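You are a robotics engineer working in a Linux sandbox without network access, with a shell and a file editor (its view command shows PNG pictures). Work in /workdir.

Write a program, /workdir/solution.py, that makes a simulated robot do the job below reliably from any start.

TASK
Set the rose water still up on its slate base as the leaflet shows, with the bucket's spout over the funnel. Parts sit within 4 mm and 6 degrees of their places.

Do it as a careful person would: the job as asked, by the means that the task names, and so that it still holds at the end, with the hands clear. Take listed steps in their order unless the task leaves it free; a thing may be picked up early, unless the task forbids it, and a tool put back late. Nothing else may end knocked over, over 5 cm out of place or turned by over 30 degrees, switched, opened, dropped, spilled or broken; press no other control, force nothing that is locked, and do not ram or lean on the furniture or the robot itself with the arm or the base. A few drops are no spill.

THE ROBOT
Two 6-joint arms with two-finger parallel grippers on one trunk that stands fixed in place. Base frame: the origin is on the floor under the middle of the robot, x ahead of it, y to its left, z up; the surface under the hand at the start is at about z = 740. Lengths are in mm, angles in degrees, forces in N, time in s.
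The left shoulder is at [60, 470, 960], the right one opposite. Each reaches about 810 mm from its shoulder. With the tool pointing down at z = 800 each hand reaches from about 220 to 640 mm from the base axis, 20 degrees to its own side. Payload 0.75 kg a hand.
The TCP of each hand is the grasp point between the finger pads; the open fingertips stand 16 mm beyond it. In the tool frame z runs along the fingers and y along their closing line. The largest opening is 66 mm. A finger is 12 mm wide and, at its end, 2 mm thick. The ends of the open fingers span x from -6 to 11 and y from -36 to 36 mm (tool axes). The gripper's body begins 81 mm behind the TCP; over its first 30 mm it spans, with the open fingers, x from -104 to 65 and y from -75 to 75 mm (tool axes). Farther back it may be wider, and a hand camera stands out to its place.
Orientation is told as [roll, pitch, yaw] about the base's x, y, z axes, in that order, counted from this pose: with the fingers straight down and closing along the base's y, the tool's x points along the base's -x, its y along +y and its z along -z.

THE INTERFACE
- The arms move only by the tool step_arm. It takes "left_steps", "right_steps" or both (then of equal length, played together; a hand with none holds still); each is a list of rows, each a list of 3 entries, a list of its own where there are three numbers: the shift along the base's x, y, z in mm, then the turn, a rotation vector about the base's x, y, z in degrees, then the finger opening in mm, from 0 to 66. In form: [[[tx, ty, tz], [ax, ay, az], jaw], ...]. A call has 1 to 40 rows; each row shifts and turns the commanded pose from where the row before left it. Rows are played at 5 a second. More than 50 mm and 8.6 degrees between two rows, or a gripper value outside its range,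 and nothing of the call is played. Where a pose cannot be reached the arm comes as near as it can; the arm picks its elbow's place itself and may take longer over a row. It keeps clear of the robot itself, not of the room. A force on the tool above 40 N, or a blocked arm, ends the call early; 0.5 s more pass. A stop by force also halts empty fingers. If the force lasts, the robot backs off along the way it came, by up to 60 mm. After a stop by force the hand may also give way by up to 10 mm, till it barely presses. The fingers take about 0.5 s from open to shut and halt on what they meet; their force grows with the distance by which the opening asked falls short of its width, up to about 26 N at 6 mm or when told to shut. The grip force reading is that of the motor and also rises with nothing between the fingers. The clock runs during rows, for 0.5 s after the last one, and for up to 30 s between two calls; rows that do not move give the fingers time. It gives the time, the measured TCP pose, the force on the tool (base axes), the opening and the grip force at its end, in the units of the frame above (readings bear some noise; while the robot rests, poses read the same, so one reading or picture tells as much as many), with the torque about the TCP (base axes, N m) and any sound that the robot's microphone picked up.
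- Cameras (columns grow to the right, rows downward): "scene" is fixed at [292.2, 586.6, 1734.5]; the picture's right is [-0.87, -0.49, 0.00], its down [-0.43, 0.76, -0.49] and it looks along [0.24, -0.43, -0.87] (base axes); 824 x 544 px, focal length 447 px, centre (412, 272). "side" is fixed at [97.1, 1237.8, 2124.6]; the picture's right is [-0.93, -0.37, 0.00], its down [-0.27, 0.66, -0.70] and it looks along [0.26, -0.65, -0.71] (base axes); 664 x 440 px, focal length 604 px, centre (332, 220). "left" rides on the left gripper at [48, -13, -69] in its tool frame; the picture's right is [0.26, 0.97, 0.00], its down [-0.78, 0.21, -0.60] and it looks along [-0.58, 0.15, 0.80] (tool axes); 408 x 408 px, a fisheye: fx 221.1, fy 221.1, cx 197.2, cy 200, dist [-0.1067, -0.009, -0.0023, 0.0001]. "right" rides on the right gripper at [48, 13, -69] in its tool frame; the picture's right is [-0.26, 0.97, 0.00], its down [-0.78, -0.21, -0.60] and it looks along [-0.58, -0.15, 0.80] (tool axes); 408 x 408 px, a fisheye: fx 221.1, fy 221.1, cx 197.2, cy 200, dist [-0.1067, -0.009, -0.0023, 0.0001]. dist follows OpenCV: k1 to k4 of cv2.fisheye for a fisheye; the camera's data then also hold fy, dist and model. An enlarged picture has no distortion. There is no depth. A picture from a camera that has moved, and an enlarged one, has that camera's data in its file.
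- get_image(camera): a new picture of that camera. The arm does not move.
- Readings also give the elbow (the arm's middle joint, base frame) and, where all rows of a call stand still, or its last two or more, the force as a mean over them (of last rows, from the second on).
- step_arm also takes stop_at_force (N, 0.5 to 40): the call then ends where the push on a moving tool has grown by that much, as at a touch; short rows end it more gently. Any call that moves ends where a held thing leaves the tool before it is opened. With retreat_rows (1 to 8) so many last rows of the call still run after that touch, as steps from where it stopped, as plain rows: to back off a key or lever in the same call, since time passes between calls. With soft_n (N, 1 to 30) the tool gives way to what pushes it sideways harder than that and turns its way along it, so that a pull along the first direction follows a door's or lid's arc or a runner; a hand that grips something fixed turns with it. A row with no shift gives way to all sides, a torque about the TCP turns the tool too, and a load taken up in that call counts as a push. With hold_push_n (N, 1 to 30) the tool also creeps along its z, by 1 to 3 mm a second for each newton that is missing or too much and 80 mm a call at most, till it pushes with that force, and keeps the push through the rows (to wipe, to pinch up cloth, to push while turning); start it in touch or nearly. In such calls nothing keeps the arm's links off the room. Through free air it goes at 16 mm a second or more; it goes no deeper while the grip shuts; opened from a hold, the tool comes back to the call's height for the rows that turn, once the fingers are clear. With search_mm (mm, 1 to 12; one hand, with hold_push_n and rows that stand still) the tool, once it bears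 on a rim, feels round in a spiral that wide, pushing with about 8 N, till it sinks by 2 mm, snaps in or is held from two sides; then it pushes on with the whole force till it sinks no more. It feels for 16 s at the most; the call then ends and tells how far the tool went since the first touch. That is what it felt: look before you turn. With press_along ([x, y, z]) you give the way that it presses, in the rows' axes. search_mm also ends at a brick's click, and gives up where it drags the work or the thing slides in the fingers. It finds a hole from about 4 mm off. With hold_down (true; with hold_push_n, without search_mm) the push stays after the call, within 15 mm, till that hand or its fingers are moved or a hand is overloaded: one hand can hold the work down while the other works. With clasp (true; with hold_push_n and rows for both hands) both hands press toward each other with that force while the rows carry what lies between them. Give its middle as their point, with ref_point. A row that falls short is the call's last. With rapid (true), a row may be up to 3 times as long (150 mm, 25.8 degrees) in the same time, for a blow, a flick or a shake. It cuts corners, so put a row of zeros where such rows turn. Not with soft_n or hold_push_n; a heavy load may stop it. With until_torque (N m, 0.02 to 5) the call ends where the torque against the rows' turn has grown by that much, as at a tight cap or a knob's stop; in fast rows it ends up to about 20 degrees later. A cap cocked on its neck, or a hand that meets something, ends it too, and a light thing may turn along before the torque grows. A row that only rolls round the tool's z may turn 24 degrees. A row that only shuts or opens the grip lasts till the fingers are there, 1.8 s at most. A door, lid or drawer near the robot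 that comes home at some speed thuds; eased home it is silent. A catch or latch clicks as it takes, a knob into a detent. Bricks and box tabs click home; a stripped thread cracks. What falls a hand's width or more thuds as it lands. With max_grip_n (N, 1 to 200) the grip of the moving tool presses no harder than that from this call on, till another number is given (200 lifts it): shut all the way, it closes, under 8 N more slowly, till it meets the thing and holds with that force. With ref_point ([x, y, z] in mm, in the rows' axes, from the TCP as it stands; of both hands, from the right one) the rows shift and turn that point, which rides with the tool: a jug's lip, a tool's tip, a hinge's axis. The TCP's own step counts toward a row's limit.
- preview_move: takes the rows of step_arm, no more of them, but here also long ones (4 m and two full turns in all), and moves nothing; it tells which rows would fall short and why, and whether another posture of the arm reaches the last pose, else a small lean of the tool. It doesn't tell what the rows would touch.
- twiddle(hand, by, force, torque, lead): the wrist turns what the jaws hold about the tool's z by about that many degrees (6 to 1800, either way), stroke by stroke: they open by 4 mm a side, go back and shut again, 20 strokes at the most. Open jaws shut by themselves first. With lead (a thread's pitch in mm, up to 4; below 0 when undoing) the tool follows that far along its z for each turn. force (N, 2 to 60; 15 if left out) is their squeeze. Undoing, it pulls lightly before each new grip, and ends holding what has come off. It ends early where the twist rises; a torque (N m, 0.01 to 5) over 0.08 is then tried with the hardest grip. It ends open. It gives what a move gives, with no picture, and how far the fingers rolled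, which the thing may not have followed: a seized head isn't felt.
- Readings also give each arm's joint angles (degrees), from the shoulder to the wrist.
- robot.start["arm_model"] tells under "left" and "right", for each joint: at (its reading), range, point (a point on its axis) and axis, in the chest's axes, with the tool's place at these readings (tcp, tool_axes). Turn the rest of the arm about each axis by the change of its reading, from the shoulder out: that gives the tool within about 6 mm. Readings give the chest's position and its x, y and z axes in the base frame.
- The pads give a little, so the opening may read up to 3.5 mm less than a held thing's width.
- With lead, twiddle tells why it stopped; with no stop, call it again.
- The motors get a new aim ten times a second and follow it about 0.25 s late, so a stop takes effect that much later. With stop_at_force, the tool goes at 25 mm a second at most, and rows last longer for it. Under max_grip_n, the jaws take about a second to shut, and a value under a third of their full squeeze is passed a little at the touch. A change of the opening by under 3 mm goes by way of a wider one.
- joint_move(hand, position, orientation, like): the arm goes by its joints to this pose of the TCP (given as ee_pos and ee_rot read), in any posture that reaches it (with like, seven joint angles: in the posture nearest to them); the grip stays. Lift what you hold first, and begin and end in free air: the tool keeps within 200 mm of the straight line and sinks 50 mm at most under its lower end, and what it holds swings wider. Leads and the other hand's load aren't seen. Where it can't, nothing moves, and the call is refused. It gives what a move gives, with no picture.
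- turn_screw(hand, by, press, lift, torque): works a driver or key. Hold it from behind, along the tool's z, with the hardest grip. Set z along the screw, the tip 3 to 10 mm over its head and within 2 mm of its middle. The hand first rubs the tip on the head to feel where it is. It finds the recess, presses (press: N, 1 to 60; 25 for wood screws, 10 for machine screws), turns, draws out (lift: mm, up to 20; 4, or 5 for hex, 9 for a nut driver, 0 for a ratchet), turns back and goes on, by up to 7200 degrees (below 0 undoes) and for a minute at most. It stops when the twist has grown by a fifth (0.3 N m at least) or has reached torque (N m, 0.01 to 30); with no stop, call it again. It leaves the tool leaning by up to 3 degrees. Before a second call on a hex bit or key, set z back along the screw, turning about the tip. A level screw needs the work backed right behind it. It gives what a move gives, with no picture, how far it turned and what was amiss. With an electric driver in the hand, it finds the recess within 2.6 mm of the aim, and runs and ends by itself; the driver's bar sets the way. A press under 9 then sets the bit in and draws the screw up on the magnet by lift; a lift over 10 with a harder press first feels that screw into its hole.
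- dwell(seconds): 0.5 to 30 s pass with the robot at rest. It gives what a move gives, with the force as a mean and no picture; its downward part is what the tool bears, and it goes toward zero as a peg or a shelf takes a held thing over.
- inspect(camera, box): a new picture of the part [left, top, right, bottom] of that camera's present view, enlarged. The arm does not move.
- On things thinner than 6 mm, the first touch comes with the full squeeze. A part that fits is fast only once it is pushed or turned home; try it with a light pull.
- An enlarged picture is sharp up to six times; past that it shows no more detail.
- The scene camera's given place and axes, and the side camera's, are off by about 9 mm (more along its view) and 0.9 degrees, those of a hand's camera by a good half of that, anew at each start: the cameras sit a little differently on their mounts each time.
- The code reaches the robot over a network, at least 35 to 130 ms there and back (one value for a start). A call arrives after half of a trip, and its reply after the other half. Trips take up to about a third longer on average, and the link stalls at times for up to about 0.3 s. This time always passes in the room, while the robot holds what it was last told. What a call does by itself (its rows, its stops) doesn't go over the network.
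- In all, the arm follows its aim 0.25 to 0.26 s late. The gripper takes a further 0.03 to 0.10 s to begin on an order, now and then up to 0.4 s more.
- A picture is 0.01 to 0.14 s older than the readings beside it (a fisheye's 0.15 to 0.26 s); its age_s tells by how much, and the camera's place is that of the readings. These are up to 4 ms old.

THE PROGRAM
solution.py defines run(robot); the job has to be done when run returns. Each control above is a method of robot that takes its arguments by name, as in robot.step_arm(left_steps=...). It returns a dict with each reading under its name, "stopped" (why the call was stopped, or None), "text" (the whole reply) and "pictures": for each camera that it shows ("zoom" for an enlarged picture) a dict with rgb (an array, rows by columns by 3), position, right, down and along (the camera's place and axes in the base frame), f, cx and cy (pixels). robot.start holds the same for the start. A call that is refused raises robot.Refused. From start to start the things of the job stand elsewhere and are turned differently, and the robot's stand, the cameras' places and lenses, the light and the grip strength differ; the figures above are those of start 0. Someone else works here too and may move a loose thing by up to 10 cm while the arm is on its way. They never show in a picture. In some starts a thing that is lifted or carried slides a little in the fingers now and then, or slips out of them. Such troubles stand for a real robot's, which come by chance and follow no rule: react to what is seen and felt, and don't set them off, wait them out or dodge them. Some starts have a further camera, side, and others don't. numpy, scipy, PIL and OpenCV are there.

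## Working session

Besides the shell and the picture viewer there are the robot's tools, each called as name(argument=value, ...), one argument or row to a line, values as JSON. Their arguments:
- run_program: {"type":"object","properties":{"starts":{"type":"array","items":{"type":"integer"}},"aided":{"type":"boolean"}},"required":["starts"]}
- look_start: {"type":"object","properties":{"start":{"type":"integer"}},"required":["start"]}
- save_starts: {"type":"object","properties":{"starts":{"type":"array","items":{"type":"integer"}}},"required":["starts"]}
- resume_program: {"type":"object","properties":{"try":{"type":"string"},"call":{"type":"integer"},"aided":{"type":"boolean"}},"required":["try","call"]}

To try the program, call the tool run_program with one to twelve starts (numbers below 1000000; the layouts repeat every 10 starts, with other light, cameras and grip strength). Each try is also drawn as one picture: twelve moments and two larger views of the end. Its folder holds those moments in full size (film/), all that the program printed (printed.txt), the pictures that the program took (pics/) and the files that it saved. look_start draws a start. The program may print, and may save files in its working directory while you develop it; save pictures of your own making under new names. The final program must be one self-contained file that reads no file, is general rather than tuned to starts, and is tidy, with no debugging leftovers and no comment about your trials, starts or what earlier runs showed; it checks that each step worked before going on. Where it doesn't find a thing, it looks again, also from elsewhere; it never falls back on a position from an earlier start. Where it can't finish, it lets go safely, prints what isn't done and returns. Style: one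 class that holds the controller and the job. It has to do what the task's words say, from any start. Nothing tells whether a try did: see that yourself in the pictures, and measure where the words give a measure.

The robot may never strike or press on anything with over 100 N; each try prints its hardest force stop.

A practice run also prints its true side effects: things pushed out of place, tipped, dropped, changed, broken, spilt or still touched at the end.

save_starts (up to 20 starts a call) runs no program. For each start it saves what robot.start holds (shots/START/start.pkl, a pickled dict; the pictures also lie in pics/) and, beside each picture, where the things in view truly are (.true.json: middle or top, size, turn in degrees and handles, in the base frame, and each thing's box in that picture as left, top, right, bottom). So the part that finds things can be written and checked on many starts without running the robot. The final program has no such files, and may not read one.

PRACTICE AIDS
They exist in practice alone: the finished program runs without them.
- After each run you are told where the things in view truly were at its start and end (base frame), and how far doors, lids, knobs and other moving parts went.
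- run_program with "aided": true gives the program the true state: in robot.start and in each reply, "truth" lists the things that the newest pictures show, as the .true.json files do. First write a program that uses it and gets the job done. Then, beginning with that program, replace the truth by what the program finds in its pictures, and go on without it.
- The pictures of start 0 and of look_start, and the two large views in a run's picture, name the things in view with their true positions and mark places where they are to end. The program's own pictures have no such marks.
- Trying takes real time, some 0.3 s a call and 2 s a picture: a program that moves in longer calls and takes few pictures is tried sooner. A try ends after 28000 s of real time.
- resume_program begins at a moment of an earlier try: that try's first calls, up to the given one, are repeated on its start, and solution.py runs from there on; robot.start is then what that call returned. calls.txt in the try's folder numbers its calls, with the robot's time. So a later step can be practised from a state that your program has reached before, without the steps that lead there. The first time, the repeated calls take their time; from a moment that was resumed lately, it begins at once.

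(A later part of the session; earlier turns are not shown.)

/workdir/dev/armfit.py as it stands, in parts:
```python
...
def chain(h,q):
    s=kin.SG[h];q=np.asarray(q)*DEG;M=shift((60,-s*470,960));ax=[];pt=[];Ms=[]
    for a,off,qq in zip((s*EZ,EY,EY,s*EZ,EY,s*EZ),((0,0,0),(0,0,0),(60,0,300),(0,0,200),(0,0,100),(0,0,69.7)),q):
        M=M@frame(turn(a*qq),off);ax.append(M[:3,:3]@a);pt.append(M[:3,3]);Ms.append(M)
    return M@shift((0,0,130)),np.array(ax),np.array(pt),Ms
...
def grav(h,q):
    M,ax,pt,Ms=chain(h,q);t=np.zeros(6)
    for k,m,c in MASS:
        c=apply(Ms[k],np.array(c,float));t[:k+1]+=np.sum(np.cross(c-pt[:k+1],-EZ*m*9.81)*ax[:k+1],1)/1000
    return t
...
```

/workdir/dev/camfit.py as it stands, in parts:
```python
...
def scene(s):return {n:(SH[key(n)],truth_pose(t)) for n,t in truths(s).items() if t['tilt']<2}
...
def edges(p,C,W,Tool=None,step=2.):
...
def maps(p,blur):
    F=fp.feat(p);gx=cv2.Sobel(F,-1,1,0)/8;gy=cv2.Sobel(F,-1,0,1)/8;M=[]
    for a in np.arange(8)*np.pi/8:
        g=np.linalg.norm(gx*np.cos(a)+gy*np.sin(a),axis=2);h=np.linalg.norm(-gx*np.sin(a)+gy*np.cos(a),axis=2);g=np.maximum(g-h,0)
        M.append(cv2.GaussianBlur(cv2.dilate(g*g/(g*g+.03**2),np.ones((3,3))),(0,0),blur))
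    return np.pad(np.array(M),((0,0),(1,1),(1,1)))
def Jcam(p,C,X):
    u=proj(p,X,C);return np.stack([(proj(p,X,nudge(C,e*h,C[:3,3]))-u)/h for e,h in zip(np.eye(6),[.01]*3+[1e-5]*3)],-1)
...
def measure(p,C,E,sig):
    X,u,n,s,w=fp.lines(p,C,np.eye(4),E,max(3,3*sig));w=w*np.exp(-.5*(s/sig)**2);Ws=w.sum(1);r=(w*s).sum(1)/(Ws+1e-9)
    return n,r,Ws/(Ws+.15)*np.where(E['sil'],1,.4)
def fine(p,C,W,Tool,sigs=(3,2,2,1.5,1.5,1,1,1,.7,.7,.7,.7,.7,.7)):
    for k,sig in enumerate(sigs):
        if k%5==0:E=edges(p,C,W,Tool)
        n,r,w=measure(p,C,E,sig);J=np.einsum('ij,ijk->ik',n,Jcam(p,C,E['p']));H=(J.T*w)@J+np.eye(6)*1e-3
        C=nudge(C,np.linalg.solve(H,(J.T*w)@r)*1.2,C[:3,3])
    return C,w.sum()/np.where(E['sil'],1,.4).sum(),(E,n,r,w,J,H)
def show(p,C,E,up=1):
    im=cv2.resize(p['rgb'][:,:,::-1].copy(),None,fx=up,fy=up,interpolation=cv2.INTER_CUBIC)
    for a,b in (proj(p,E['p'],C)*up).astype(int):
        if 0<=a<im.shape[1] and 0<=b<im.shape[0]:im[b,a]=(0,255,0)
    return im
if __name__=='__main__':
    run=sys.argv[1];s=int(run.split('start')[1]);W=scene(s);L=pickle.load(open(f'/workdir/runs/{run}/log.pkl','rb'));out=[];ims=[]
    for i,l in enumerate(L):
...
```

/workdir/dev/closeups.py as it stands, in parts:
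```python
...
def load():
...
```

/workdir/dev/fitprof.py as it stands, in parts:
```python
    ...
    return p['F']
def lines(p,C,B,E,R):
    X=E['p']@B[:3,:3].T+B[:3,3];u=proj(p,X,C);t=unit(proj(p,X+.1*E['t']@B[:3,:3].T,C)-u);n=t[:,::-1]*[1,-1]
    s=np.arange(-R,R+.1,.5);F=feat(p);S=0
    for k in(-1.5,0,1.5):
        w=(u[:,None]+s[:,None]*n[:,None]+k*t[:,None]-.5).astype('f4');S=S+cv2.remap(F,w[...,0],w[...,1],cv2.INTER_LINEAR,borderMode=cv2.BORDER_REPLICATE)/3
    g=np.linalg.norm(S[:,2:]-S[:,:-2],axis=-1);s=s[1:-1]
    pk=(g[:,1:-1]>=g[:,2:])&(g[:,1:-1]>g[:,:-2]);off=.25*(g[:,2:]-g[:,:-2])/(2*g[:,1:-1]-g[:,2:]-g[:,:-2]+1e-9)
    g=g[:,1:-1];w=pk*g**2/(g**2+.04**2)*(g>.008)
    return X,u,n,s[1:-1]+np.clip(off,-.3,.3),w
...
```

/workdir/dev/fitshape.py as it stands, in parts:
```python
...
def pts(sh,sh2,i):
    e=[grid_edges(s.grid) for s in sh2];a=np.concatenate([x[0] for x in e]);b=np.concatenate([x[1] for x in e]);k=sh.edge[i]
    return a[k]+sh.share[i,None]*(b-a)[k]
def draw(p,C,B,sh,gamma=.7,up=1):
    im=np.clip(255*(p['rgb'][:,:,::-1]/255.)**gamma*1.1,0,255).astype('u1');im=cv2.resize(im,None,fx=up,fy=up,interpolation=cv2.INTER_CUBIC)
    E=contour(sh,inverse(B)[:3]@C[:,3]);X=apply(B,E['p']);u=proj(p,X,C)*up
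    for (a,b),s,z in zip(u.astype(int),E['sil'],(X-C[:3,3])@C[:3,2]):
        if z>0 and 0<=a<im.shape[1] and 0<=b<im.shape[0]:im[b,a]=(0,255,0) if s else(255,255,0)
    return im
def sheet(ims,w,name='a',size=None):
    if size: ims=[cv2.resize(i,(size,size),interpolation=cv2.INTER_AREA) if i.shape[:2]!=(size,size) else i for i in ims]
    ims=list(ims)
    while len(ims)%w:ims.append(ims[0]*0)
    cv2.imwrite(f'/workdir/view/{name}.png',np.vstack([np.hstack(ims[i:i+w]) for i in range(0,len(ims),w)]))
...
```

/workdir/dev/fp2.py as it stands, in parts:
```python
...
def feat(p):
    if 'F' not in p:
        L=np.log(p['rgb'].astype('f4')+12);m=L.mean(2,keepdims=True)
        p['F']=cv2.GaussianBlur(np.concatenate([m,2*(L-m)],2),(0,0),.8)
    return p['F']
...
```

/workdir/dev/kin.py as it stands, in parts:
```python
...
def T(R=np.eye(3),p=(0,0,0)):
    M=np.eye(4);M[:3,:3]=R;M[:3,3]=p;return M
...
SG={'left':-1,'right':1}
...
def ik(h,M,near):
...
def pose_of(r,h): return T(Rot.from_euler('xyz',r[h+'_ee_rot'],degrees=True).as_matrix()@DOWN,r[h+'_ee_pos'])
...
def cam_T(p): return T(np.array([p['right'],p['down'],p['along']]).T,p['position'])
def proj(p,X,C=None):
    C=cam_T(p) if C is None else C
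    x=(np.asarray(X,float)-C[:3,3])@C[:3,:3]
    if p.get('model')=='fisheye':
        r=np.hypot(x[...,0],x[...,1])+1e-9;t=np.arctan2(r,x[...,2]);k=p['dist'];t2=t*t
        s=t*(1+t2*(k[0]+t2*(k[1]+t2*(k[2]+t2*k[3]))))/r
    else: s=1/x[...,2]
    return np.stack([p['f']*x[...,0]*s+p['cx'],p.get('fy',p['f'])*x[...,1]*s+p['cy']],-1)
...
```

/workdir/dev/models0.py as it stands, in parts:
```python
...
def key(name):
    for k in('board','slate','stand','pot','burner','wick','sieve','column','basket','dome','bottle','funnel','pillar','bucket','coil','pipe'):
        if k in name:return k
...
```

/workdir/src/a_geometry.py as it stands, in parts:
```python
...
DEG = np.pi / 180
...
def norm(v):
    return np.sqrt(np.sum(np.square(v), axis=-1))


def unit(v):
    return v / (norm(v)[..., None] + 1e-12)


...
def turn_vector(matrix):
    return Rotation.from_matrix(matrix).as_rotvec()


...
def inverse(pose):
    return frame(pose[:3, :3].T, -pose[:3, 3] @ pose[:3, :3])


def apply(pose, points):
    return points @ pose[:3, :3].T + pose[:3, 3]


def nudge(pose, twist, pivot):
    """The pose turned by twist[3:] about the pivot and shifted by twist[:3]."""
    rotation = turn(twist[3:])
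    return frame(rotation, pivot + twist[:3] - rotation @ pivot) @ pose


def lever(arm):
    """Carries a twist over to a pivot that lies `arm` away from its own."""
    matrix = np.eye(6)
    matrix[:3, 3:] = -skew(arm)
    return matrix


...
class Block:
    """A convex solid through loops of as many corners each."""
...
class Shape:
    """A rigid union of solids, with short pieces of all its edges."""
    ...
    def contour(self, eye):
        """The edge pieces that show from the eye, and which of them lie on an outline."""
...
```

```bash
cd /workdir/dev; export OMP_NUM_THREADS=1 OPENBLAS_NUM_THREADS=1
cat > armfit2.py <<'E'
from armfit import *
def design(o,h):
    q=o['j'];M,ax,pt,Ms=chain(h,q);g=grav(h,q);Tt=o['T'];pv=Tt[:3,3]+40*Tt[:3,2];Dm=o['C']@inverse(o['C0'])
    y=np.r_[apply(Dm,pv)-pv,turn_vector(Dm[:3,:3])/DEG]
    rot=lambda a,p:np.r_[np.cross(a,pv-p)*DEG,a];tr=lambda a:np.r_[a,0,0,0]
    J=np.array([rot(a,p) for a,p in zip(ax,pt)]).T;C=o['C0'];sh=np.array([60,-kin.SG[h]*470,960])
    X=dict(off=J*1.5,mount=np.array([tr(a)*4 for a in Tt[:3,:3].T]+[rot(a,C[:3,3])*.6 for a in Tt[:3,:3].T]).T,
      flex=J*g*[0,.2,.2,1,1,2],sign=J*np.tanh(g/.02)*.4,lag=J*np.tanh(o['lag']/.1)*.2,scale=J*(q-[40,10,90,0,60,0])/100,
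      basep=np.array([tr(a)*3 for a in np.eye(3)]).T,baser=np.array([rot(a,sh)*.5 for a in np.eye(3)]).T,
      link=np.array([tr(a)*2 for k in(1,2,4) for a in Ms[k][:3,:3].T]).T,
      axes=np.array([rot(a,pt[k])*.5 for k in(1,2,3,4,5) for a in Ms[k][:3,:3].T]).T,
      ecc=np.hstack([J*np.sin(q*DEG),J*np.cos(q*DEG)])*.7,ecc2=np.hstack([J*np.sin(2*q*DEG),J*np.cos(2*q*DEG)])*.3,
      ecc4=np.hstack([J*np.sin(4*q*DEG),J*np.cos(4*q*DEG)])*.2)
    return y,X,J
if __name__=='__main__':
  Dt=[]
  for run in('004_start0','004_start10'):
    O=pickle.load(open(f'cam_{run}.pkl','rb'))
    for h in('left','right'):
        A=[o for o in O if o['h']==h and o['tag']=='cal']
        for o in A:o['lag']=kin.ik(h,o['cmd'],o['j'])-o['j']
        m=np.mean([o['lag'] for o in A],0)
        for o in A:o['lag']=o['lag']-m
        Dt.append((A,h,[design(o,h) for o in A]))
  W=1/np.array([.8,.8,.8,.2,.2,.2])
  def cv(use,show=False):
    out=[]
    for A,h,Ds in Dt:
        Y=np.array([d[0]*W for d in Ds]);X=np.array([np.hstack([d[1][k] for k in use.split()])*W[:,None] for d in Ds]);R=[]
        for i in range(len(Y)):
            k=np.arange(len(Y))!=i;x=X[k].reshape(-1,X.shape[2]);b=np.linalg.solve(x.T@x+np.eye(x.shape[1]),x.T@Y[k].ravel());R.append((Y[i]-X[i]@b)/W)
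        R=np.array(R);out+=[np.sqrt((R[:,:3]**2).mean()),np.sqrt((R[:,3:]**2).mean())]
        if show:print(R.T)
    print('%-50s'%use,np.array(out),np.mean(out[::2]).round(2))
  cv('off mount')
  for k in 'flex sign lag scale basep baser link axes ecc ecc2 ecc4'.split():cv('off mount '+k)
  for k in 'sign lag scale baser link axes ecc ecc2 ecc4'.split():cv('off mount flex basep '+k)
  cv('off mount flex basep baser link sign lag ecc ecc2 axes',True)
E
time python3 armfit2.py
```

```text
off mount                                          [1.75 0.27 1.95 0.42 1.91 0.24 1.45 0.3 ] 1.76
off mount flex                                     [1.62 0.29 2.   0.42 1.68 0.26 1.47 0.3 ] 1.7
off mount sign                                     [1.71 0.28 1.96 0.42 1.87 0.25 1.45 0.31] 1.75
off mount lag                                      [1.73 0.28 2.02 0.43 1.95 0.24 1.48 0.31] 1.79
off mount scale                                    [1.27 0.28 1.96 0.42 1.34 0.25 1.47 0.31] 1.51
off mount basep                                    [1.08 0.23 2.06 0.41 1.11 0.2  1.54 0.29] 1.45
off mount baser                                    [1.59 0.25 1.91 0.41 1.74 0.22 1.42 0.3 ] 1.66
off mount link                                     [1.42 0.23 2.08 0.4  1.52 0.2  1.45 0.28] 1.62
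off mount axes                                     [1.8  0.27 2.   0.42 1.94 0.23 1.42 0.31] 1.79
off mount ecc                                      [1.27 0.29 1.94 0.43 1.33 0.25 1.45 0.31] 1.5
off mount ecc2                                     [1.26 0.28 1.94 0.43 1.31 0.26 1.44 0.3 ] 1.49
off mount ecc4                                     [1.36 0.28 1.96 0.44 1.43 0.26 1.44 0.32] 1.55
off mount flex basep sign                          [1.08 0.23 2.13 0.41 1.12 0.19 1.57 0.3 ] 1.48
off mount flex basep lag                           [1.08 0.24 2.17 0.42 1.13 0.2  1.58 0.3 ] 1.49
off mount flex basep scale                         [1.07 0.23 2.11 0.42 1.12 0.2  1.58 0.31] 1.47
off mount flex basep baser                         [0.95 0.24 2.05 0.41 1.   0.19 1.52 0.3 ] 1.38
off mount flex basep link                          [1.   0.23 2.07 0.4  1.13 0.2  1.41 0.29] 1.4
off mount flex basep axes                          [1.08 0.24 2.08 0.42 1.1  0.19 1.48 0.31] 1.43
off mount flex basep ecc                           [1.1  0.24 2.09 0.42 1.14 0.2  1.56 0.31] 1.47
off mount flex basep ecc2                          [1.09 0.23 2.09 0.43 1.13 0.2  1.54 0.3 ] 1.46
off mount flex basep ecc4                          [1.14 0.23 2.11 0.43 1.17 0.2  1.53 0.32] 1.49
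[[-2.13 -0.73 -0.82  1.82  0.12  0.03  1.64  1.46  0.07 -0.06 -0.49 -0.02  0.03 -0.48  2.17  0.61 -0.26 -0.37 -2.14 -0.6  -0.15  0.43]
 [ 0.27 -1.87  0.3  -1.14  0.27  0.23 -1.15  0.97  1.22  0.27 -0.98 -1.52  0.21  1.58 -0.11  0.65 -0.77  0.08  0.26  0.65 -0.19 -0.12]
 [-0.84 -1.94 -1.09  1.81 -0.04 -0.41  1.05 -0.84  0.07 -0.02 -0.37  1.56  0.37 -0.52  0.38  0.32  0.02 -0.1  -0.57  0.22 -0.33  1.66]
 [ 0.11  0.09  0.13 -0.21  0.07 -0.27  0.36 -0.56 -0.01 -0.1  -0.04  0.52 -0.29 -0.24 -0.1  -0.15 -0.2   0.26 -0.2  -0.3   0.37  0.47]
 [-0.31 -0.56 -0.2   0.31  0.18  0.23  0.04  0.73 -0.06  0.2  -0.17  0.12  0.18 -0.12  0.23 -0.08  0.22 -0.46 -0.43  0.03 -0.28  0.05]
 [-0.07 -0.35 -0.05  0.15 -0.02 -0.02 -0.16 -0.04 -0.11 -0.13  0.3  -0.01 -0.22  0.01  0.14  0.08  0.82 -0.14  0.03 -0.08 -0.64  0.14]]
[[ 1.79  0.54 -2.42  1.63 -0.35 -0.05 -1.77  0.86  1.98  0.38  0.31 -0.32  3.54  2.22 -2.22 -2.37 -1.65  0.23 -0.38 -3.18  2.32  0.46]
 [ 1.6   0.35 -2.03 -0.97  0.65  2.77 -1.35 -0.83 -1.58 -2.03 -0.41  2.03  4.79 -3.6   2.43 -6.54  0.11 -1.58  0.9  -0.12  2.38 -0.09]
 [ 1.61  3.22 -1.23 -1.26 -0.87 -0.55 -1.78 -0.67  1.69 -1.9  -3.    2.56  4.08 -2.51 -0.23 -2.35  1.97 -1.27  1.96 -3.32  0.77  1.07]
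 [-0.56 -0.06  0.27  0.62 -0.04 -0.08 -0.56  0.08  0.28 -0.21  0.44 -0.41 -0.51  0.5  -0.01  0.65 -0.09  0.18 -0.19  0.18  0.38 -0.26]
 [ 1.09  0.46 -1.12  0.51 -0.27  0.01 -0.28  0.02  0.88 -0.39 -0.51  0.56  0.97 -0.45 -0.4  -1.16 -0.18  0.14  0.27 -0.77  0.39 -0.16]
 [ 0.27 -0.28  0.27 -0.18 -0.14  0.44  0.15 -0.02 -0.04  0.4   0.1  -0.31 -0.62 -0.47  0.38  0.13 -0.32 -0.08 -0.08  0.04 -0.6   0.09]]
[[-2.58  0.58 -0.8   2.6  -0.64 -0.04  0.55  2.22 -0.83  0.11 -0.36 -0.2  -0.28  0.46  1.84 -0.9   2.52 -0.7  -1.48 -1.53 -0.41 -0.32]
 [ 0.45 -2.    0.19 -0.74  0.23  1.19 -0.91  1.37  0.83  0.37 -0.81 -0.73  0.56  0.86 -0.82  1.02 -0.09 -1.37  0.42  0.32 -0.11 -1.06]
 [-0.83 -1.37 -0.67  0.71 -1.11 -0.34  0.36 -0.73  0.75  0.11 -0.6   1.91  0.13 -0.13 -0.18 -0.16  1.11 -0.02 -0.35 -0.26 -1.29  2.59]
 [ 0.07 -0.12  0.15  0.    0.14 -0.29  0.2  -0.5  -0.21  0.03 -0.08  0.35 -0.11 -0.01 -0.   -0.19 -0.15  0.16 -0.06 -0.21  0.32  0.08]
 [-0.46 -0.49 -0.14  0.42 -0.03  0.08  0.02  0.59 -0.17  0.16 -0.21  0.02  0.29  0.36  0.29 -0.1   0.21 -0.15 -0.38 -0.16 -0.18 -0.02]
 [-0.03  0.22  0.1  -0.02 -0.02 -0.15  0.06 -0.02 -0.06 -0.08  0.27  0.01 -0.32  0.    0.09 -0.25  0.32 -0.27  0.05 -0.11 -0.02  0.16]]
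[[-0.07  0.14 -0.94  1.44 -0.76 -0.05 -0.59 -0.11  1.65  0.79 -0.21 -0.76  1.77  2.26 -0.32 -2.13 -0.51 -0.16  0.29 -1.8   1.06  0.26]
 [ 0.08 -0.77  0.03 -0.13  0.17  1.08 -0.53  0.09 -0.58 -1.39  0.13  2.64 -0.04 -2.8   2.   -4.68  0.5  -0.69  0.97  0.68  0.46  0.27]
 [-1.07  1.74 -0.54 -0.33 -0.83 -1.5  -2.25 -0.88  2.5   0.22 -2.01  2.65  1.81 -1.85  0.46 -0.9   2.9  -0.73  2.34 -2.8  -0.67 -0.88]
 [-0.08 -0.02  0.18  0.31 -0.19 -0.23 -0.25  0.12  0.03 -0.32  0.13 -0.36 -0.02  0.5  -0.01  0.39 -0.1   0.09 -0.21  0.07  0.37 -0.04]
 [ 0.16  0.18 -1.03  0.57 -0.36  0.01 -0.17 -0.17  1.15  0.03 -0.18  0.49  0.45 -0.38  0.04 -0.75  0.14 -0.02  0.35 -0.58  0.04 -0.21]
 [ 0.12  0.08  0.17 -0.23  0.15  0.22  0.01 -0.02 -0.06  0.19 -0.03 -0.36 -0.34 -0.54  0.31  0.31 -0.26 -0.07 -0.12  0.13 -0.34  0.08]]
off mount flex basep baser link sign lag ecc ecc2 axes [0.94 0.28 2.07 0.44 1.06 0.22 1.43 0.33] 1.38
real	0m1.338s
user	0m1.186s
sys	0m0.076s
```

```bash
cd /workdir/dev; export OMP_NUM_THREADS=1 OPENBLAS_NUM_THREADS=1
cat > bundle.py <<'E'
from camfit import *
np.set_printoptions(precision=2,suppress=True,linewidth=170)
run=sys.argv[1];s=int(run.split('start')[1]);W=scene(s);L=pickle.load(open(f'/workdir/runs/{run}/log.pkl','rb'));O=pickle.load(open(f'cam_{run}.pkl','rb'))
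names=list(W);nb=len(names);intr={h:np.zeros(4) for h in('left','right')};tot=np.zeros((nb,4))
def withi(p,v):
    return {**p,'f':p['f']*(1+v[0]/100),'fy':p['fy']*(1+v[0]/100),'cx':p['cx']+v[1],'cy':p['cy']+v[2],'dist':[p['dist'][0]+v[3]/100]+list(p['dist'][1:])}
for o in O:
    p=L[o['i']]['pic'];fp.feat(p);E=edges(p,o['C'],W,o['C']@inverse(o['C0'])@o['T']);o['E']=E
    Bs=np.array([inverse(W[n][1]) for n in names])[E['j']];o['loc']=np.einsum('ijk,ik->ij',Bs[:,:3,:3],E['p'])+Bs[:,:3,3]
for it,sig in enumerate((1.5,1.5,1,1,1,1,.7,.7,.7,.7,.7,.7)):
    m=4*nb+8;H=np.diag(np.r_[np.tile([1,1,10,1],nb),np.ones(8)*.01])*10;g=-H@np.r_[tot.ravel(),intr['left'],intr['right']];st=[]
    for o in O:
        h=o['h'];p0=L[o['i']]['pic'];p=withi(p0,intr[h]);E=o['E'];Bs=np.array([W[n][1] for n in names])[E['j']];X=E['p']=np.einsum('ijk,ik->ij',Bs[:,:3,:3],o['loc'])+Bs[:,:3,3];C=o['C']
        n,r,w=measure(p,C,E,sig);J=np.einsum('ij,ijk->ik',n,Jcam(p,C,X));K=np.zeros((len(X),m));i=np.arange(len(X))
        for a in range(3):K[i,4*E['j']+a]=-J[:,a]
        K[i,4*E['j']+3]=-np.sum(J[:,:3]*np.cross(EZ,X-Bs[:,:3,3]),1)*DEG
        for a in range(4):K[:,4*nb+4*(h=='right')+a]=np.sum((proj(withi(p0,intr[h]+.01*np.eye(4)[a]),X,C)-proj(p,X,C))*n,1)*100
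        Hi=np.linalg.inv((J.T*w)@J);Z=(K.T*w)@J;gg=(J.T*w)@r;H+=(K.T*w)@K-Z@Hi@Z.T;g+=(K.T*w)@r-Z@Hi@gg;st.append((Hi,Z,gg));o['q']=w.sum()/np.where(E['sil'],1,.4).sum()
    d=np.linalg.solve(H,g)*1.3
    for o,(Hi,Z,gg) in zip(O,st):o['C']=nudge(o['C'],Hi@(1.3*gg-Z.T@d),o['C'][:3,3])
    for k,nm in enumerate(names):sh,B=W[nm];W[nm]=sh,nudge(B,np.r_[d[4*k:4*k+3],0,0,d[4*k+3]*DEG],B[:3,3])
    tot+=d[:4*nb].reshape(-1,4);intr['left']+=d[-8:-4];intr['right']+=d[-4:]
print(run,intr,np.mean([o['q'] for o in O]));print({key(n):t.round(1).tolist() for n,t in zip(names,tot)})
for o in O:del o['E'],o['loc']
pickle.dump(O,open(f'camb_{run}.pkl','wb'))
E
time (python3 bundle.py 004_start0 & python3 bundle.py 004_start10; wait); sed -i "s/f'cam_{run}/f'camb_{run}/; s/,True)/)/" armfit2.py; python3 armfit2.py
```

```text
004_start0 {'left': array([-0.32,  0.88,  1.7 ,  0.55]), 'right': array([-0.33, -0.55, -0.43,  0.1 ])} 0.7124051706270225
{'slate': [0.2, 0.4, -0.6, 0.1], 'burner': [-1.1, 1.3, -0.1, -0.0], 'wick': [-0.8, 0.6, 0.1, -0.0], 'stand': [-0.3, 2.6, 0.2, 0.0], 'pot': [0.6, 1.7, 0.2, -1.8], 'column': [-0.8, 2.8, -0.4, -0.1], 'basket': [-0.1, 2.4, 0.1, 0.0], 'dome': [1.4, 1.0, 0.3, -0.0], 'bottle': [0.1, -3.0, -0.1, -0.0], 'funnel': [0.7, -2.7, 0.0, -0.0], 'pillar': [0.2, -4.1, 0.3, 0.0], 'bucket': [-0.7, -1.6, -0.6, -0.4], 'coil': [1.9, -0.5, 0.2, -0.1], 'pipe': [-0.4, -2.8, 0.0, -0.1], 'board': [-1.0, 1.9, 0.4, -0.0]}
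004_start10 {'left': array([-0.56,  0.81,  1.89,  0.73]), 'right': array([-0.34, -0.4 ,  0.21,  0.14])} 0.7285486450452836
{'slate': [0.2, 0.4, -0.6, 0.1], 'burner': [-1.1, 1.2, -0.2, -0.0], 'wick': [-0.7, 0.5, 0.2, -0.0], 'stand': [-0.3, 2.5, 0.2, 0.0], 'pot': [0.7, 1.4, 0.2, -1.0], 'column': [-0.8, 2.7, -0.4, -0.0], 'basket': [-0.1, 2.2, 0.0, 0.0], 'dome': [1.4, 0.9, 0.3, 0.0], 'bottle': [-0.0, -2.6, -0.0, -0.0], 'funnel': [0.7, -2.1, 0.0, -0.0], 'pillar': [0.3, -4.0, 0.3, 0.0], 'bucket': [-0.9, -1.8, -0.6, -0.4], 'coil': [1.6, -0.6, 0.2, -0.0], 'pipe': [-0.3, -2.5, 0.0, -0.2], 'board': [-0.8, 1.8, 0.3, -0.0]}
off mount                                          [1.9  0.24 1.77 0.33 1.96 0.22 1.21 0.25] 1.71
off mount flex                                     [1.7  0.25 1.68 0.34 1.71 0.24 1.12 0.26] 1.55
off mount sign                                     [1.84 0.26 1.76 0.34 1.92 0.24 1.19 0.26] 1.68
off mount lag                                      [1.91 0.26 1.81 0.34 2.   0.24 1.19 0.26] 1.73
off mount scale                                    [1.06 0.26 1.67 0.35 1.1  0.23 1.13 0.27] 1.24
off mount basep                                    [1.06 0.2  1.79 0.32 1.05 0.19 1.2  0.24] 1.28
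off mount baser                                    [1.79 0.21 1.66 0.32 1.83 0.18 1.13 0.24] 1.6
off mount link                                     [1.7  0.21 1.9  0.3  1.7  0.19 1.33 0.23] 1.66
off mount axes                                     [1.91 0.23 1.82 0.32 1.97 0.21 1.25 0.25] 1.74
off mount ecc                                      [1.07 0.27 1.67 0.36 1.09 0.24 1.1  0.26] 1.23
off mount ecc2                                     [1.07 0.26 1.67 0.37 1.09 0.24 1.07 0.27] 1.22
off mount ecc4                                     [1.15 0.26 1.66 0.38 1.18 0.24 0.99 0.28] 1.25
off mount flex basep sign                          [1.03 0.21 1.81 0.33 1.06 0.19 1.2  0.24] 1.28
off mount flex basep lag                           [1.05 0.21 1.79 0.34 1.11 0.2  1.13 0.26] 1.27
off mount flex basep scale                         [0.87 0.21 1.75 0.33 0.89 0.19 1.16 0.25] 1.17
off mount flex basep baser                         [0.98 0.19 1.65 0.33 0.97 0.16 1.07 0.25] 1.17
off mount flex basep link                          [0.83 0.2  1.74 0.32 0.92 0.19 1.1  0.24] 1.15
off mount flex basep axes                          [1.03 0.21 1.76 0.33 1.04 0.18 1.18 0.26] 1.25
off mount flex basep ecc                           [0.9  0.22 1.76 0.34 0.91 0.19 1.13 0.25] 1.18
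off mount flex basep ecc2                          [0.91 0.22 1.79 0.35 0.92 0.19 1.13 0.25] 1.19
off mount flex basep ecc4                          [0.94 0.22 1.79 0.36 0.98 0.19 1.05 0.27] 1.19
off mount flex basep baser link sign lag ecc ecc2 axes [0.74 0.24 1.61 0.34 0.81 0.19 0.96 0.26] 1.03
real	0m30.385s
user	0m58.135s
sys	0m0.750s
```

```bash
cd /workdir/dev; export OMP_NUM_THREADS=1 OPENBLAS_NUM_THREADS=1
python3 - <<'E'
s=open('fitprof.py').read()
s=s.replace("""    s=np.arange(-R,R+.1,.5);F=feat(p);S=0""","""    s=np.arange(-R,R+.1,.5);F=lin(p);S=0""")
s=s.replace("""    g=g[:,1:-1];w=pk""","""    g=g[:,1:-1]/(S[:,2:-2,0]+12);w=pk""")
s=s.replace("def lines(","""def lin(p):
    if 'G' not in p:
        L=p['rgb'].astype('f4');m=L.mean(2,keepdims=True)
        p['G']=cv2.GaussianBlur(np.concatenate([m,1.7*(L-m)],2),(0,0),.6)
    return p['G']
def lines(""")
open('fitprof.py','w').write(s)
s=open('bundle.py').read()
s=s.replace("fp.feat(p);","fp.lin(p);").replace("st.append((Hi,Z,gg))","st.append((Hi,Z,gg));o['H']=(J.T*w)@J").replace(".7,.7,.7,.7,.7,.7)",".7,.7,.7,.7,.7,.7,.5,.5,.5,.5,.5,.5)")
open('bundle.py','w').write(s)
s=open('armfit2.py').read()
s=s.replace("  cv('off mount')","""  for A,h,Ds in Dt[:2]:print(np.array([np.sqrt(np.trace(np.linalg.inv(o['H'])[:3,:3])) for o in A]))
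  cv('off mount')""")
open('armfit2.py','w').write(s)
E
time (python3 bundle.py 004_start0 & python3 bundle.py 004_start10; wait); python3 armfit2.py
```

```text
004_start0 {'left': array([-0.02,  1.48,  1.79,  0.25]), 'right': array([-0.07, -0.33,  0.34,  0.04])} 0.678601538646534
{'slate': [0.3, 0.3, -0.7, 0.1], 'burner': [-1.0, 0.7, -0.1, -0.0], 'wick': [-0.5, 0.4, -0.1, 0.0], 'stand': [-0.2, 1.8, 0.1, 0.0], 'pot': [0.6, 1.0, 0.4, -0.0], 'column': [-0.5, 2.1, -0.1, -0.1], 'basket': [-0.1, 1.4, 0.0, 0.0], 'dome': [0.9, 0.6, 0.3, -0.0], 'bottle': [-0.2, -1.9, -0.1, -0.0], 'funnel': [0.4, -1.9, -0.0, -0.0], 'pillar': [0.1, -2.2, 0.2, 0.0], 'bucket': [-0.6, -1.7, -0.0, -0.2], 'coil': [1.1, -0.3, 0.2, -0.0], 'pipe': [-0.0, -1.6, -0.0, 0.0], 'board': [-0.4, 1.3, -0.0, -0.1]}
004_start10 {'left': array([-0.07,  1.47,  1.71,  0.29]), 'right': array([-0.01, -0.13,  0.58, -0.02])} 0.6915785045454009
{'slate': [0.3, 0.2, -0.7, 0.1], 'burner': [-0.9, 0.7, -0.1, -0.0], 'wick': [-0.5, 0.2, -0.1, -0.0], 'stand': [-0.2, 1.8, 0.1, 0.0], 'pot': [0.7, 0.9, 0.4, 0.0], 'column': [-0.5, 2.1, -0.1, 0.0], 'basket': [-0.0, 1.3, -0.0, 0.0], 'dome': [0.8, 0.5, 0.3, 0.0], 'bottle': [-0.1, -1.8, -0.0, -0.0], 'funnel': [0.6, -1.4, 0.0, -0.0], 'pillar': [0.0, -2.0, 0.2, 0.0], 'bucket': [-0.6, -1.7, 0.0, -0.2], 'coil': [0.9, -0.4, 0.2, -0.0], 'pipe': [-0.0, -1.5, 0.0, 0.0], 'board': [-0.4, 1.3, -0.1, -0.1]}
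[0.54 0.65 0.37 0.56 0.61 0.41 0.59 0.65 0.72 0.26 0.56 0.55 0.6  0.66 0.54 0.75 0.53 0.64 0.69 0.34 0.45 0.3 ]
[0.78 0.66 0.59 0.57 0.64 0.59 0.32 0.59 0.57 0.34 0.84 0.7  0.65 0.66 0.64 0.75 0.57 0.62 0.49 0.73 0.63 0.51]
off mount                                          [1.76 0.24 0.87 0.16 1.84 0.21 0.64 0.16] 1.28
off mount flex                                     [1.52 0.25 0.85 0.15 1.52 0.22 0.65 0.16] 1.14
off mount sign                                     [1.72 0.26 0.87 0.16 1.8  0.22 0.65 0.16] 1.26
off mount lag                                      [1.8  0.25 0.89 0.17 1.88 0.22 0.65 0.16] 1.3
off mount scale                                    [0.96 0.27 0.81 0.15 1.03 0.22 0.6  0.16] 0.85
off mount basep                                    [0.8  0.19 0.9  0.16 0.85 0.16 0.68 0.16] 0.81
off mount baser                                    [1.69 0.19 0.87 0.15 1.74 0.17 0.65 0.16] 1.24
off mount link                                     [1.51 0.21 1.   0.16 1.53 0.17 0.7  0.16] 1.19
off mount axes                                     [1.77 0.23 0.91 0.16 1.84 0.19 0.67 0.16] 1.3
off mount ecc                                      [0.94 0.28 0.78 0.16 0.99 0.23 0.6  0.16] 0.83
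off mount ecc2                                     [0.93 0.26 0.78 0.17 0.98 0.23 0.61 0.16] 0.83
off mount ecc4                                     [1.08 0.26 0.79 0.17 1.11 0.22 0.63 0.16] 0.9
off mount flex basep sign                          [0.8  0.19 0.9  0.16 0.87 0.16 0.69 0.16] 0.81
off mount flex basep lag                           [0.83 0.19 0.91 0.16 0.9  0.17 0.7  0.16] 0.84
off mount flex basep scale                         [0.66 0.2  0.85 0.15 0.74 0.17 0.63 0.16] 0.72
off mount flex basep baser                         [0.79 0.17 0.86 0.14 0.83 0.13 0.68 0.15] 0.79
off mount flex basep link                          [0.69 0.19 0.91 0.16 0.76 0.16 0.63 0.15] 0.75
off mount flex basep axes                          [0.79 0.19 0.93 0.15 0.86 0.16 0.7  0.16] 0.82
off mount flex basep ecc                           [0.68 0.21 0.84 0.16 0.75 0.17 0.64 0.16] 0.73
off mount flex basep ecc2                          [0.68 0.21 0.84 0.17 0.74 0.17 0.65 0.16] 0.73
off mount flex basep ecc4                          [0.73 0.21 0.81 0.17 0.79 0.18 0.65 0.16] 0.75
off mount flex basep baser link sign lag ecc ecc2 axes [0.65 0.22 0.96 0.17 0.68 0.16 0.67 0.16] 0.74
real	0m46.033s
user	1m19.693s
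sys	0m0.754s
```

```bash
cd /workdir/dev; export OMP_NUM_THREADS=1 OPENBLAS_NUM_THREADS=1
python3 bundle.py 005_start20 >/dev/null; cat > tri.py <<'E'
from armfit2 import *
O=pickle.load(open('camb_005_start20.pkl','rb'))
for A in(O[:17],O[17:]):
    R=[]
    for o in A:
        o['lag']=np.zeros(6);y,X,J=design(o,'left');R.append(np.r_[(o['j']-A[0]['j'])*[1,1,-1,1,1,1],y])
    R=np.array(R);R[:,6:]-=R[:,6:].mean(0);print(R)
W=1/np.array([.8,.8,.8,.2,.2,.2])
for run in('004_start0','004_start10'):
    O=pickle.load(open(f'camb_{run}.pkl','rb'))
    for h in('left','right'):
        A=[o for o in O if o['h']==h and o['tag']=='cal']
        for o in A:o['lag']=np.zeros(6)
        Ds=[design(o,h) for o in A];use='off mount flex basep'
        Y=np.array([d[0]*W for d in Ds]);X=np.array([np.hstack([d[1][k] for k in use.split()])*W[:,None] for d in Ds]);x=X.reshape(-1,X.shape[2]);b=np.linalg.solve(x.T@x+np.eye(x.shape[1]),x.T@Y.ravel())
        print(h,'off',b[:6]*1.5,'mount',b[6:12]*[4,4,4,.6,.6,.6],'flex',b[12:18]*[0,.2,.2,1,1,2],'base',b[18:]*3)
E
python3 tri.py
```

```text
[[ 0.    0.   -0.    0.    0.    0.   -1.02  0.52 -0.1   0.18  0.23 -0.02]
 [ 0.9   1.    0.9   1.3   0.9   0.7   2.    1.85  0.24  0.01 -0.04  0.14]
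 [ 1.3   1.8   2.    1.7   1.4   1.   -1.07 -0.01 -0.81 -0.07  0.33  0.03]
 [ 0.9   1.8   2.    1.3   1.4   0.5  -0.28 -0.76 -0.51 -0.07 -0.02 -0.07]
 [ 0.3   1.8   1.8   0.9   0.9  -0.2   0.36 -0.13  1.11 -0.1   0.03  0.08]
 [-0.1   1.4   1.1   0.1   0.   -0.7  -1.19  0.08 -0.73  0.14  0.18  0.04]
 [-1.    0.9   0.8  -0.3  -0.3  -1.6  -2.03 -1.68  0.42 -0.05 -0.15 -0.13]
 [-1.    0.9   0.8   0.   -0.2  -0.8   1.18  0.32  1.03  0.22 -0.2  -0.07]
 [-0.2   0.8   0.8   0.3   0.4  -0.1   0.09  0.3   0.19  0.08 -0.2   0.  ]
 [ 0.4   1.    1.6   0.9   1.5   0.7   0.17  0.48 -0.14  0.04 -0.26 -0.07]
 [ 0.9   1.5   1.7   1.4   1.4   1.    1.01  0.46  0.11 -0.    0.06  0.12]
 [ 1.3   1.9   2.1   1.9   1.7   1.3   0.18 -0.07 -0.7  -0.02 -0.04 -0.03]
 [ 1.3   1.9   2.1   1.9   1.7   1.3   0.28 -0.07 -0.52 -0.05  0.03 -0.03]
 [ 1.2   1.9   2.1   1.5   1.3   1.2  -0.36 -0.56 -0.59 -0.14 -0.03 -0.01]
 [ 0.9   1.9   1.8   1.2   1.    0.5   0.19  0.02  0.08 -0.08  0.   -0.02]
 [ 0.7   1.9   1.6   1.2   0.6   0.2   0.26 -0.28  0.49 -0.04  0.07  0.01]
 [ 0.3   1.8   1.4   1.2   0.5  -0.4   0.24 -0.48  0.44 -0.06 -0.01  0.03]]
[[ 0.    0.   -0.    0.    0.    0.    1.21 -0.78  0.46 -0.06 -0.12  0.05]
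 [ 1.1   0.4   0.4   1.1   1.1   1.3   0.39  1.7  -0.1   0.23 -0.17 -0.07]
 [ 1.3   1.    1.    1.6   1.3   1.4  -0.68  0.18 -0.35  0.04  0.11  0.02]
 [ 1.1   1.    1.    1.    1.    1.   -1.41  0.21 -0.09  0.05  0.25  0.01]
 [ 0.4   0.8   0.7   0.4   0.6   0.3  -0.16 -0.51 -0.32 -0.02  0.08  0.03]
 [-0.4  -0.1  -0.2  -0.4  -0.2  -0.5  -0.1  -0.74  0.35 -0.09  0.14  0.02]
 [-0.9  -0.7  -0.7  -0.4  -0.7  -1.1  -0.04 -0.04  0.47 -0.1   0.04 -0.05]
 [-1.   -0.7  -0.7  -0.4  -0.1  -1.1  -0.14  0.23  0.11 -0.04 -0.03 -0.03]
 [-0.3  -0.7  -0.7   0.1  -0.1  -0.1   0.31  1.11  0.18  0.12 -0.1  -0.12]
 [ 0.2  -0.1  -0.1   0.9   0.7   0.4   0.19  0.34  0.09  0.01 -0.08 -0.  ]
 [ 1.    0.6   0.6   1.3   1.2   0.8   0.28  0.63 -0.32 -0.01 -0.    0.08]
 [ 1.4   1.1   1.1   1.6   1.8   1.6   0.13 -0.12 -0.54  0.01 -0.07  0.01]
 [ 1.4   1.1   1.1   1.5   1.5   1.6   0.08 -0.11 -0.21  0.02  0.   -0.01]
 [ 1.2   1.1   1.    1.3   0.9   0.9   0.18 -0.52  0.   -0.14 -0.09  0.09]
 [ 1.    1.1   0.9   1.1   0.8   0.7  -0.15 -0.97  0.27 -0.04 -0.03 -0.04]
 [ 0.7   1.    0.8   0.6   0.8   0.5   0.03 -0.46  0.05  0.    0.02  0.03]
 [ 0.6   0.6   0.6   0.5   0.5   0.3  -0.14 -0.14 -0.05  0.01  0.05 -0.01]]
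left off [ 0.22  0.72 -0.39 -1.01 -1.52  2.16] mount [ 0.98 -0.78 -6.94 -0.64 -0.8  -0.34] flex [ 0.   -0.01 -0.1  -0.44  0.08 -0.6 ] base [-10.16   1.11  -0.2 ]
right off [-0.03 -0.46  1.03 -0.49  0.13  1.27] mount [ 3.97  5.51 -6.03 -0.32  0.33  0.13] flex [ 0.    0.02 -0.17 -0.42  0.15 -0.67] base [-1.03  0.02 -2.3 ]
left off [ 0.29  0.39 -0.52 -0.9  -1.61  2.81] mount [ 5.99  2.14 -6.94 -0.57 -0.42 -0.52] flex [ 0.    0.   -0.03 -0.14  0.33 -0.82] base [-9.72  1.4   0.23]
right off [-0.06 -0.27  0.72 -0.57  0.13  0.82] mount [ 4.12 -5.07 -0.88 -0.34 -0.1   0.26] flex [ 0.    0.01 -0.09 -0.12 -0.08  0.32] base [ 0.    0.27 -1.94]
```

```bash
cd /workdir/dev; export OMP_NUM_THREADS=1 OPENBLAS_NUM_THREADS=1
cat > f_mount.py <<'E'
from camfit import *
np.set_printoptions(precision=2,suppress=True,linewidth=170)
def lines3(w):
    X=[];T=[];S=[]
    for s in(1,-1):
        g=w/2+.27
        lo=np.array([(-1.45,g,16),(8.3,g,16),(8.3,g+1.2,16),(-1.45,g+1.2,16)])*[1,s,1];hi=np.array([(-19,g+4.8,-30),(17.3,g+4.8,-30),(17.3,g+21.8,-30),(-19,g+21.8,-30)])*[1,s,1]
        for a,b,n in((lo[0],hi[0],40),(lo[1],hi[1],40),(lo[2],hi[2],40),(lo[0],lo[1],6)):
            f=(np.arange(n)+.5)/n;X.append(a+f[:,None]*(b-a));T.append(np.tile(unit(b-a),(n,1)))
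    X=np.vstack(X);return dict(p=X,t=np.vstack(T),sil=np.ones(len(X),bool))
def fitm(p,C,E):
    rng=np.random.default_rng(0);X=E['p'][::2];u=proj(p,X,C);t=unit(proj(p,X+.1*E['t'][::2],C)-u);J=Jcam(p,C,X);C0=C
    b=np.round((np.arctan2(t[:,1],t[:,0])+np.pi/2)/(np.pi/8)).astype(int)%8;mu=np.zeros(6);P=np.diag([5**2]*3+[(.5*DEG)**2]*3)
    for blur in(3,2,2,1.5):
        M=maps(p,blur);d=rng.multivariate_normal(mu,P,4000);w=(u+(J@d.T).transpose(2,0,1)).astype(int)+1
        S=M[b,np.clip(w[...,1],0,M.shape[1]-1),np.clip(w[...,0],0,M.shape[2]-1)].mean(1);k=np.argsort(-S)[:40];mu=d[k[:6]].mean(0);P=np.cov(d[k].T)*1.3+np.diag([.1]*3+[1e-5]*3)
    C=nudge(C,mu,C[:3,3]);Pi=np.diag([.001]*3+[300]*3)
    for sig in(3,3,2,2,2,1.5,1.5,1,1,1,.7,.7,.7,.7,.7):
        n,r,w=measure(p,C,E,sig);J=np.einsum('ij,ijk->ik',n,Jcam(p,C,E['p']));d=np.r_[C[:3,3]-C0[:3,3],turn_vector(C[:3,:3]@C0[:3,:3].T)]
        C=nudge(C,np.linalg.solve((J.T*w)@J+Pi,(J.T*w)@r-Pi@d),C[:3,3])
    return C,d/[1,1,1,DEG,DEG,DEG],w.mean(),np.sqrt((w*r*r).sum()/w.sum())
if __name__=='__main__':
  ims=[];R={'left':[],'right':[]}
  for s in range(20):
    st=pickle.load(open(f'/workdir/shots/{s}/start.pkl','rb'))
    for h in('left','right'):
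        p=st['pictures'][h];C0=inverse(pose_of(st,h))@cam_T(p);E=lines3(66);C,d,q,rms=fitm(p,C0,E)
        if s in(0,10):print(s,h,d,q,rms)
        R[h].append(np.r_[d,q,rms])
        if s in(0,1):ims.append(show(p,C,E)[110:340])
  for h in R:r=np.array(R[h]);print(h,np.median(r,0),r.std(0),r[:,6])
  L=pickle.load(open('/workdir/runs/006_start10/log.pkl','rb'))
  for l in L:
    if l['kind']=='pic' and l['tag']=='jaw':
        p=l['pic'];C0=inverse(pose_of(l['rep'],'left'))@cam_T(p);E=lines3(l['rep']['left_grip_width']);u=proj(p,E['p'],C0);k=(u>25).all(1)&(u<385).all(1);E={a:b[k] for a,b in E.items()}
        if k.sum()<60:continue
        C,d,q,rms=fitm(p,C0,E);print(l['rep']['left_grip_width'],p.get('model'),d,'%.2f %.2f'%(q,rms))
  sheet(ims,4)
E
python3 f_mount.py
```

```text
0 left [ 0.63 -0.9  -5.67 -0.26 -0.69  0.22] 0.8084805924946463 0.3533442232683691
0 right [ 3.85  4.09 -4.77 -0.85  0.36  0.2 ] 0.7843833202003471 0.3530069689340085
10 left [ 5.97  2.23 -6.72  0.03 -0.08 -0.45] 0.7914520789036321 0.38574097991707956
10 right [ 3.49 -6.24  1.04 -0.51  0.02  0.08] 0.805012411081112 0.3319242892729774
left [ 1.83 -0.55 -3.05 -0.14  0.02 -0.01  0.79  0.36] [4.72 3.15 4.68 0.33 0.27 0.31 0.02 0.02] [0.81 0.79 0.8  0.81 0.78 0.79 0.8  0.76 0.8  0.78 0.79 0.8  0.78 0.8  0.75 0.76 0.79 0.77 0.79 0.8 ]
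right [-0.35 -0.96  0.69  0.03  0.04  0.15  0.79  0.36] [4.08 4.19 4.9  0.4  0.32 0.34 0.02 0.03] [0.78 0.8  0.79 0.81 0.79 0.81 0.8  0.78 0.8  0.76 0.81 0.78 0.77 0.81 0.78 0.8  0.8  0.77 0.81 0.75]
65.8 fisheye [ 5.74  1.46 -6.5  -0.24 -0.18 -0.48] 0.80 0.32
65.8 None [ 6.06  1.41 -6.49 -0.15 -0.34 -0.51] 0.83 0.37
54.9 fisheye [ 5.93  1.65 -7.17 -0.08 -0.24 -0.44] 0.79 0.34
54.9 None [ 6.27  1.68 -7.27  0.03 -0.38 -0.43] 0.83 0.39
44.7 fisheye [ 5.91  1.33 -6.96 -0.08 -0.18 -0.5 ] 0.82 0.36
44.7 None [ 6.16  1.52 -7.01  0.07 -0.25 -0.4 ] 0.82 0.42
30.0 fisheye [ 6.85  1.54 -9.12 -0.07 -0.16 -0.23] 0.81 0.35
30.0 None [ 7.    1.6  -9.49  0.05 -0.12 -0.17] 0.83 0.40
14.8 fisheye [  8.04   1.44 -11.34  -0.06  -0.09  -0.26] 0.80 0.32
14.8 None [  8.72   1.46 -13.02   0.07  -0.02  -0.09] 0.83 0.33
0.1 fisheye [ 10.33  -1.2  -21.59   1.09   1.82  -1.87] 0.58 0.50
0.1 None [ 23.8   -2.45 -59.74   3.54   2.96  -3.22] 0.57 0.56
```

View /workdir/view/a.png

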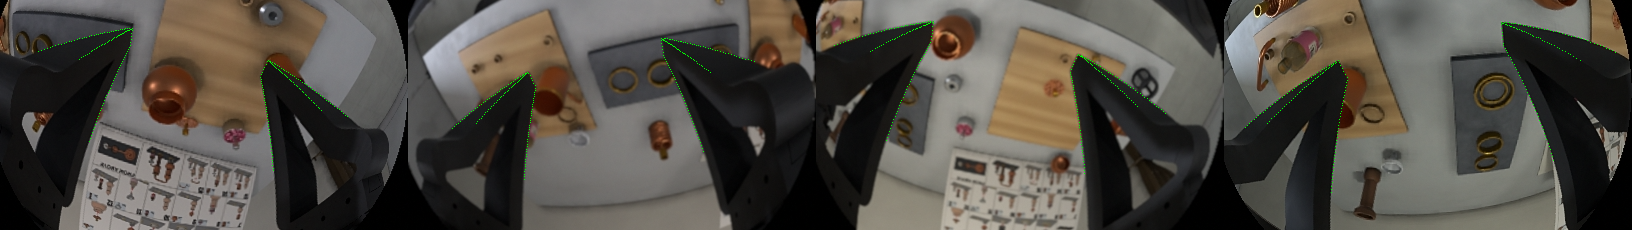

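```bash
cd /workdir/dev; export OMP_NUM_THREADS=1 OPENBLAS_NUM_THREADS=1
cat > f_finger2.py <<'E'
from camfit import *
import f_mount
np.set_printoptions(precision=2,suppress=True,linewidth=170)
L=pickle.load(open('/workdir/runs/006_start10/log.pkl','rb'))
def make(x,w):
    out=[]
    for s in(1,-1):
        g=w/2*(1+x['k']/100)+x['g']
        lo=[(x['xa'],g,16),(x['xb'],g,16),(x['xb'],g+x['t0'],16),(x['xa'],g+x['t0'],16)]
        g+=x['g1']
        hi=[(x['xc'],g,-30),(x['xd'],g,-30),(x['xd'],g+x['t1'],-30),(x['xc'],g+x['t1'],-30)]
        out.append(Block(np.array([lo,hi])*[1,s,1]))
    return out
x={'g': 0.27, 'g1': 4.81, 'xa': -1.45, 'xb': 8.28, 'xc': -19.02, 'xd': 17.3, 't0': 1.19, 't1': 17.0,'k':0}
views=[];v=np.array([5.6,-1.18,-7.97,-.01,.06,-.04])
from scipy.optimize import least_squares
G=[l for l in L if l['kind']=='pic' and l['tag']=='grip'][1::3]
tips={0:[(180,81),None],1:[(193,93),None],2:[(145,131),(279,59)],3:[(97,131),(314,63)],4:[(166,110),(236,87)],5:[(95,117),(275,96)],6:[(156,88),None],7:[(173,104),None]}
def res(v):
    r=[]
    for i,l in enumerate(G):
        C=nudge(cam_T(l['pic']),v[:6],np.array([440,130,960.]));B=pose_of(l['rep'],'left');w=l['rep']['left_grip_width']/2+1
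        X=apply(B,np.array([[v[6],w,16],[v[6],-w,16]]));u=proj(l['pic'],X,C)
        if tips[i][1] is None: r+=list(u[norm(X-C[:3,3]).argmin()]-tips[i][0])
        else: r+=list((u[np.argsort(u[:,0])]-tips[i]).ravel())
    return np.r_[r,v[:3]/10,v[3:6]/.05]
v=least_squares(res,np.zeros(7)).x
snap=lambda w:min((66,55,45,30,20,15,0),key=lambda a:abs(a-w))
for l in G:views.append([l['pic'],inverse(pose_of(l['rep'],'left'))@nudge(cam_T(l['pic']),v[:6],np.array([440,130,960.])),snap(l['rep']['left_grip_width']),0,inverse(pose_of(l['rep'],'left'))])
for l in L:
    if l['kind']=='pic' and l['tag']=='jaw' and l['rep']['left_grip_width']>10:
        p=l['pic'];C=inverse(pose_of(l['rep'],'left'))@cam_T(p);views.append([p,nudge(C,np.r_[6,1.5,-6.6,0,-.004,-.008],C[:3,3]),snap(l['rep']['left_grip_width']),1,np.eye(4)])
keys=list(x);m=len(keys)
for sig in(2.5,2,2,2,1.5,1.5,1.5,1,1,1,1,1,.7,.7,.7,.7,.7,.7):
    N=m+12+6*8;H=np.diag([.01]*m+([.001]*3+[10]*3)*2+([1/.4**2]*3+[1/.002**2]*3)*8);g=np.zeros(N);q=[]
    for vi,(p,C,w,grp,Wd) in enumerate(views):
        sh=Shape(make(x,w),1.);i,s=sh.contour(C[:3,3]);k=sh.point[i,2]>-29.5;u=proj(p,sh.point[i],C);k&=(u>5).all(1)&(u<403).all(1);i=i[k];s=s[k];E=dict(p=sh.point[i],t=sh.tangent[i],sil=s)
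        n,r,wt=measure(p,C,E,sig);J=np.einsum('ij,ijk->ik',n,Jcam(p,C,E['p']));K=np.zeros((len(r),N));q.append(wt.mean())
        for a,kk in enumerate(keys):K[:,a]=fp.jac(p,C,E['p'],n,(pts(sh,make({**x,kk:x[kk]+.01},w),i)-E['p'])*100)
        Rw=np.kron(np.eye(2),Wd[:3,:3]);K[:,m+6*grp:m+6*grp+6]=J@Rw
        if not grp:K[:,m+12+6*vi:m+18+6*vi]=J@lever(C[:3,3])
        H+=(K.T*wt)@K;g+=(K.T*wt)@r
    if sig==2.5:acc=np.zeros(N)
    g[m+12:]-=np.array(([1/.4**2]*3+[1/.002**2]*3)*8)*acc[m+12:]
    d=np.linalg.solve(H,g)*1.2;acc+=d
    for a,kk in enumerate(keys):x[kk]+=d[a]
    for vi,V in enumerate(views):
        dd=np.kron(np.eye(2),V[4][:3,:3])@d[m+6*V[3]:m+6*V[3]+6]
        if not V[3]:dd=dd+lever(V[1][:3,3])@d[m+12+6*vi:m+18+6*vi]
        V[1]=nudge(V[1],dd,V[1][:3,3])
print({k:round(float(v),2) for k,v in x.items()},np.array(q));print(np.r_[6,1.5,-6.6,0,-.004,-.008]+acc[m+6:m+12], np.sqrt(np.diag(np.linalg.inv(H)))[:m+12])
sheet([draw(V[0],V[1],np.eye(4),Shape(make(x,V[2])),.5) for V in (views[9],views[13],views[15],views[17])],4)
E
python3 f_finger2.py
```

```text
{'g': -0.16, 'g1': 4.82, 'xa': -2.12, 'xb': 12.4, 'xc': -19.54, 'xd': 21.47, 't0': 2.25, 't1': 17.94, 'k': 47.6} [0.67 0.65 0.69 0.7  0.75 0.7  0.65 0.62 0.68 0.7  0.68 0.69 0.7  0.69 0.69 0.7  0.68 0.69]
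[ 30.61  -3.99 -49.04  -0.    -0.    -0.01] [ 0.04  0.05  0.19  0.46  0.2   0.46  0.1   0.1   4.89  0.83 14.76  2.6   0.    0.    0.    2.64  0.56  4.48  0.    0.    0.  ]
```

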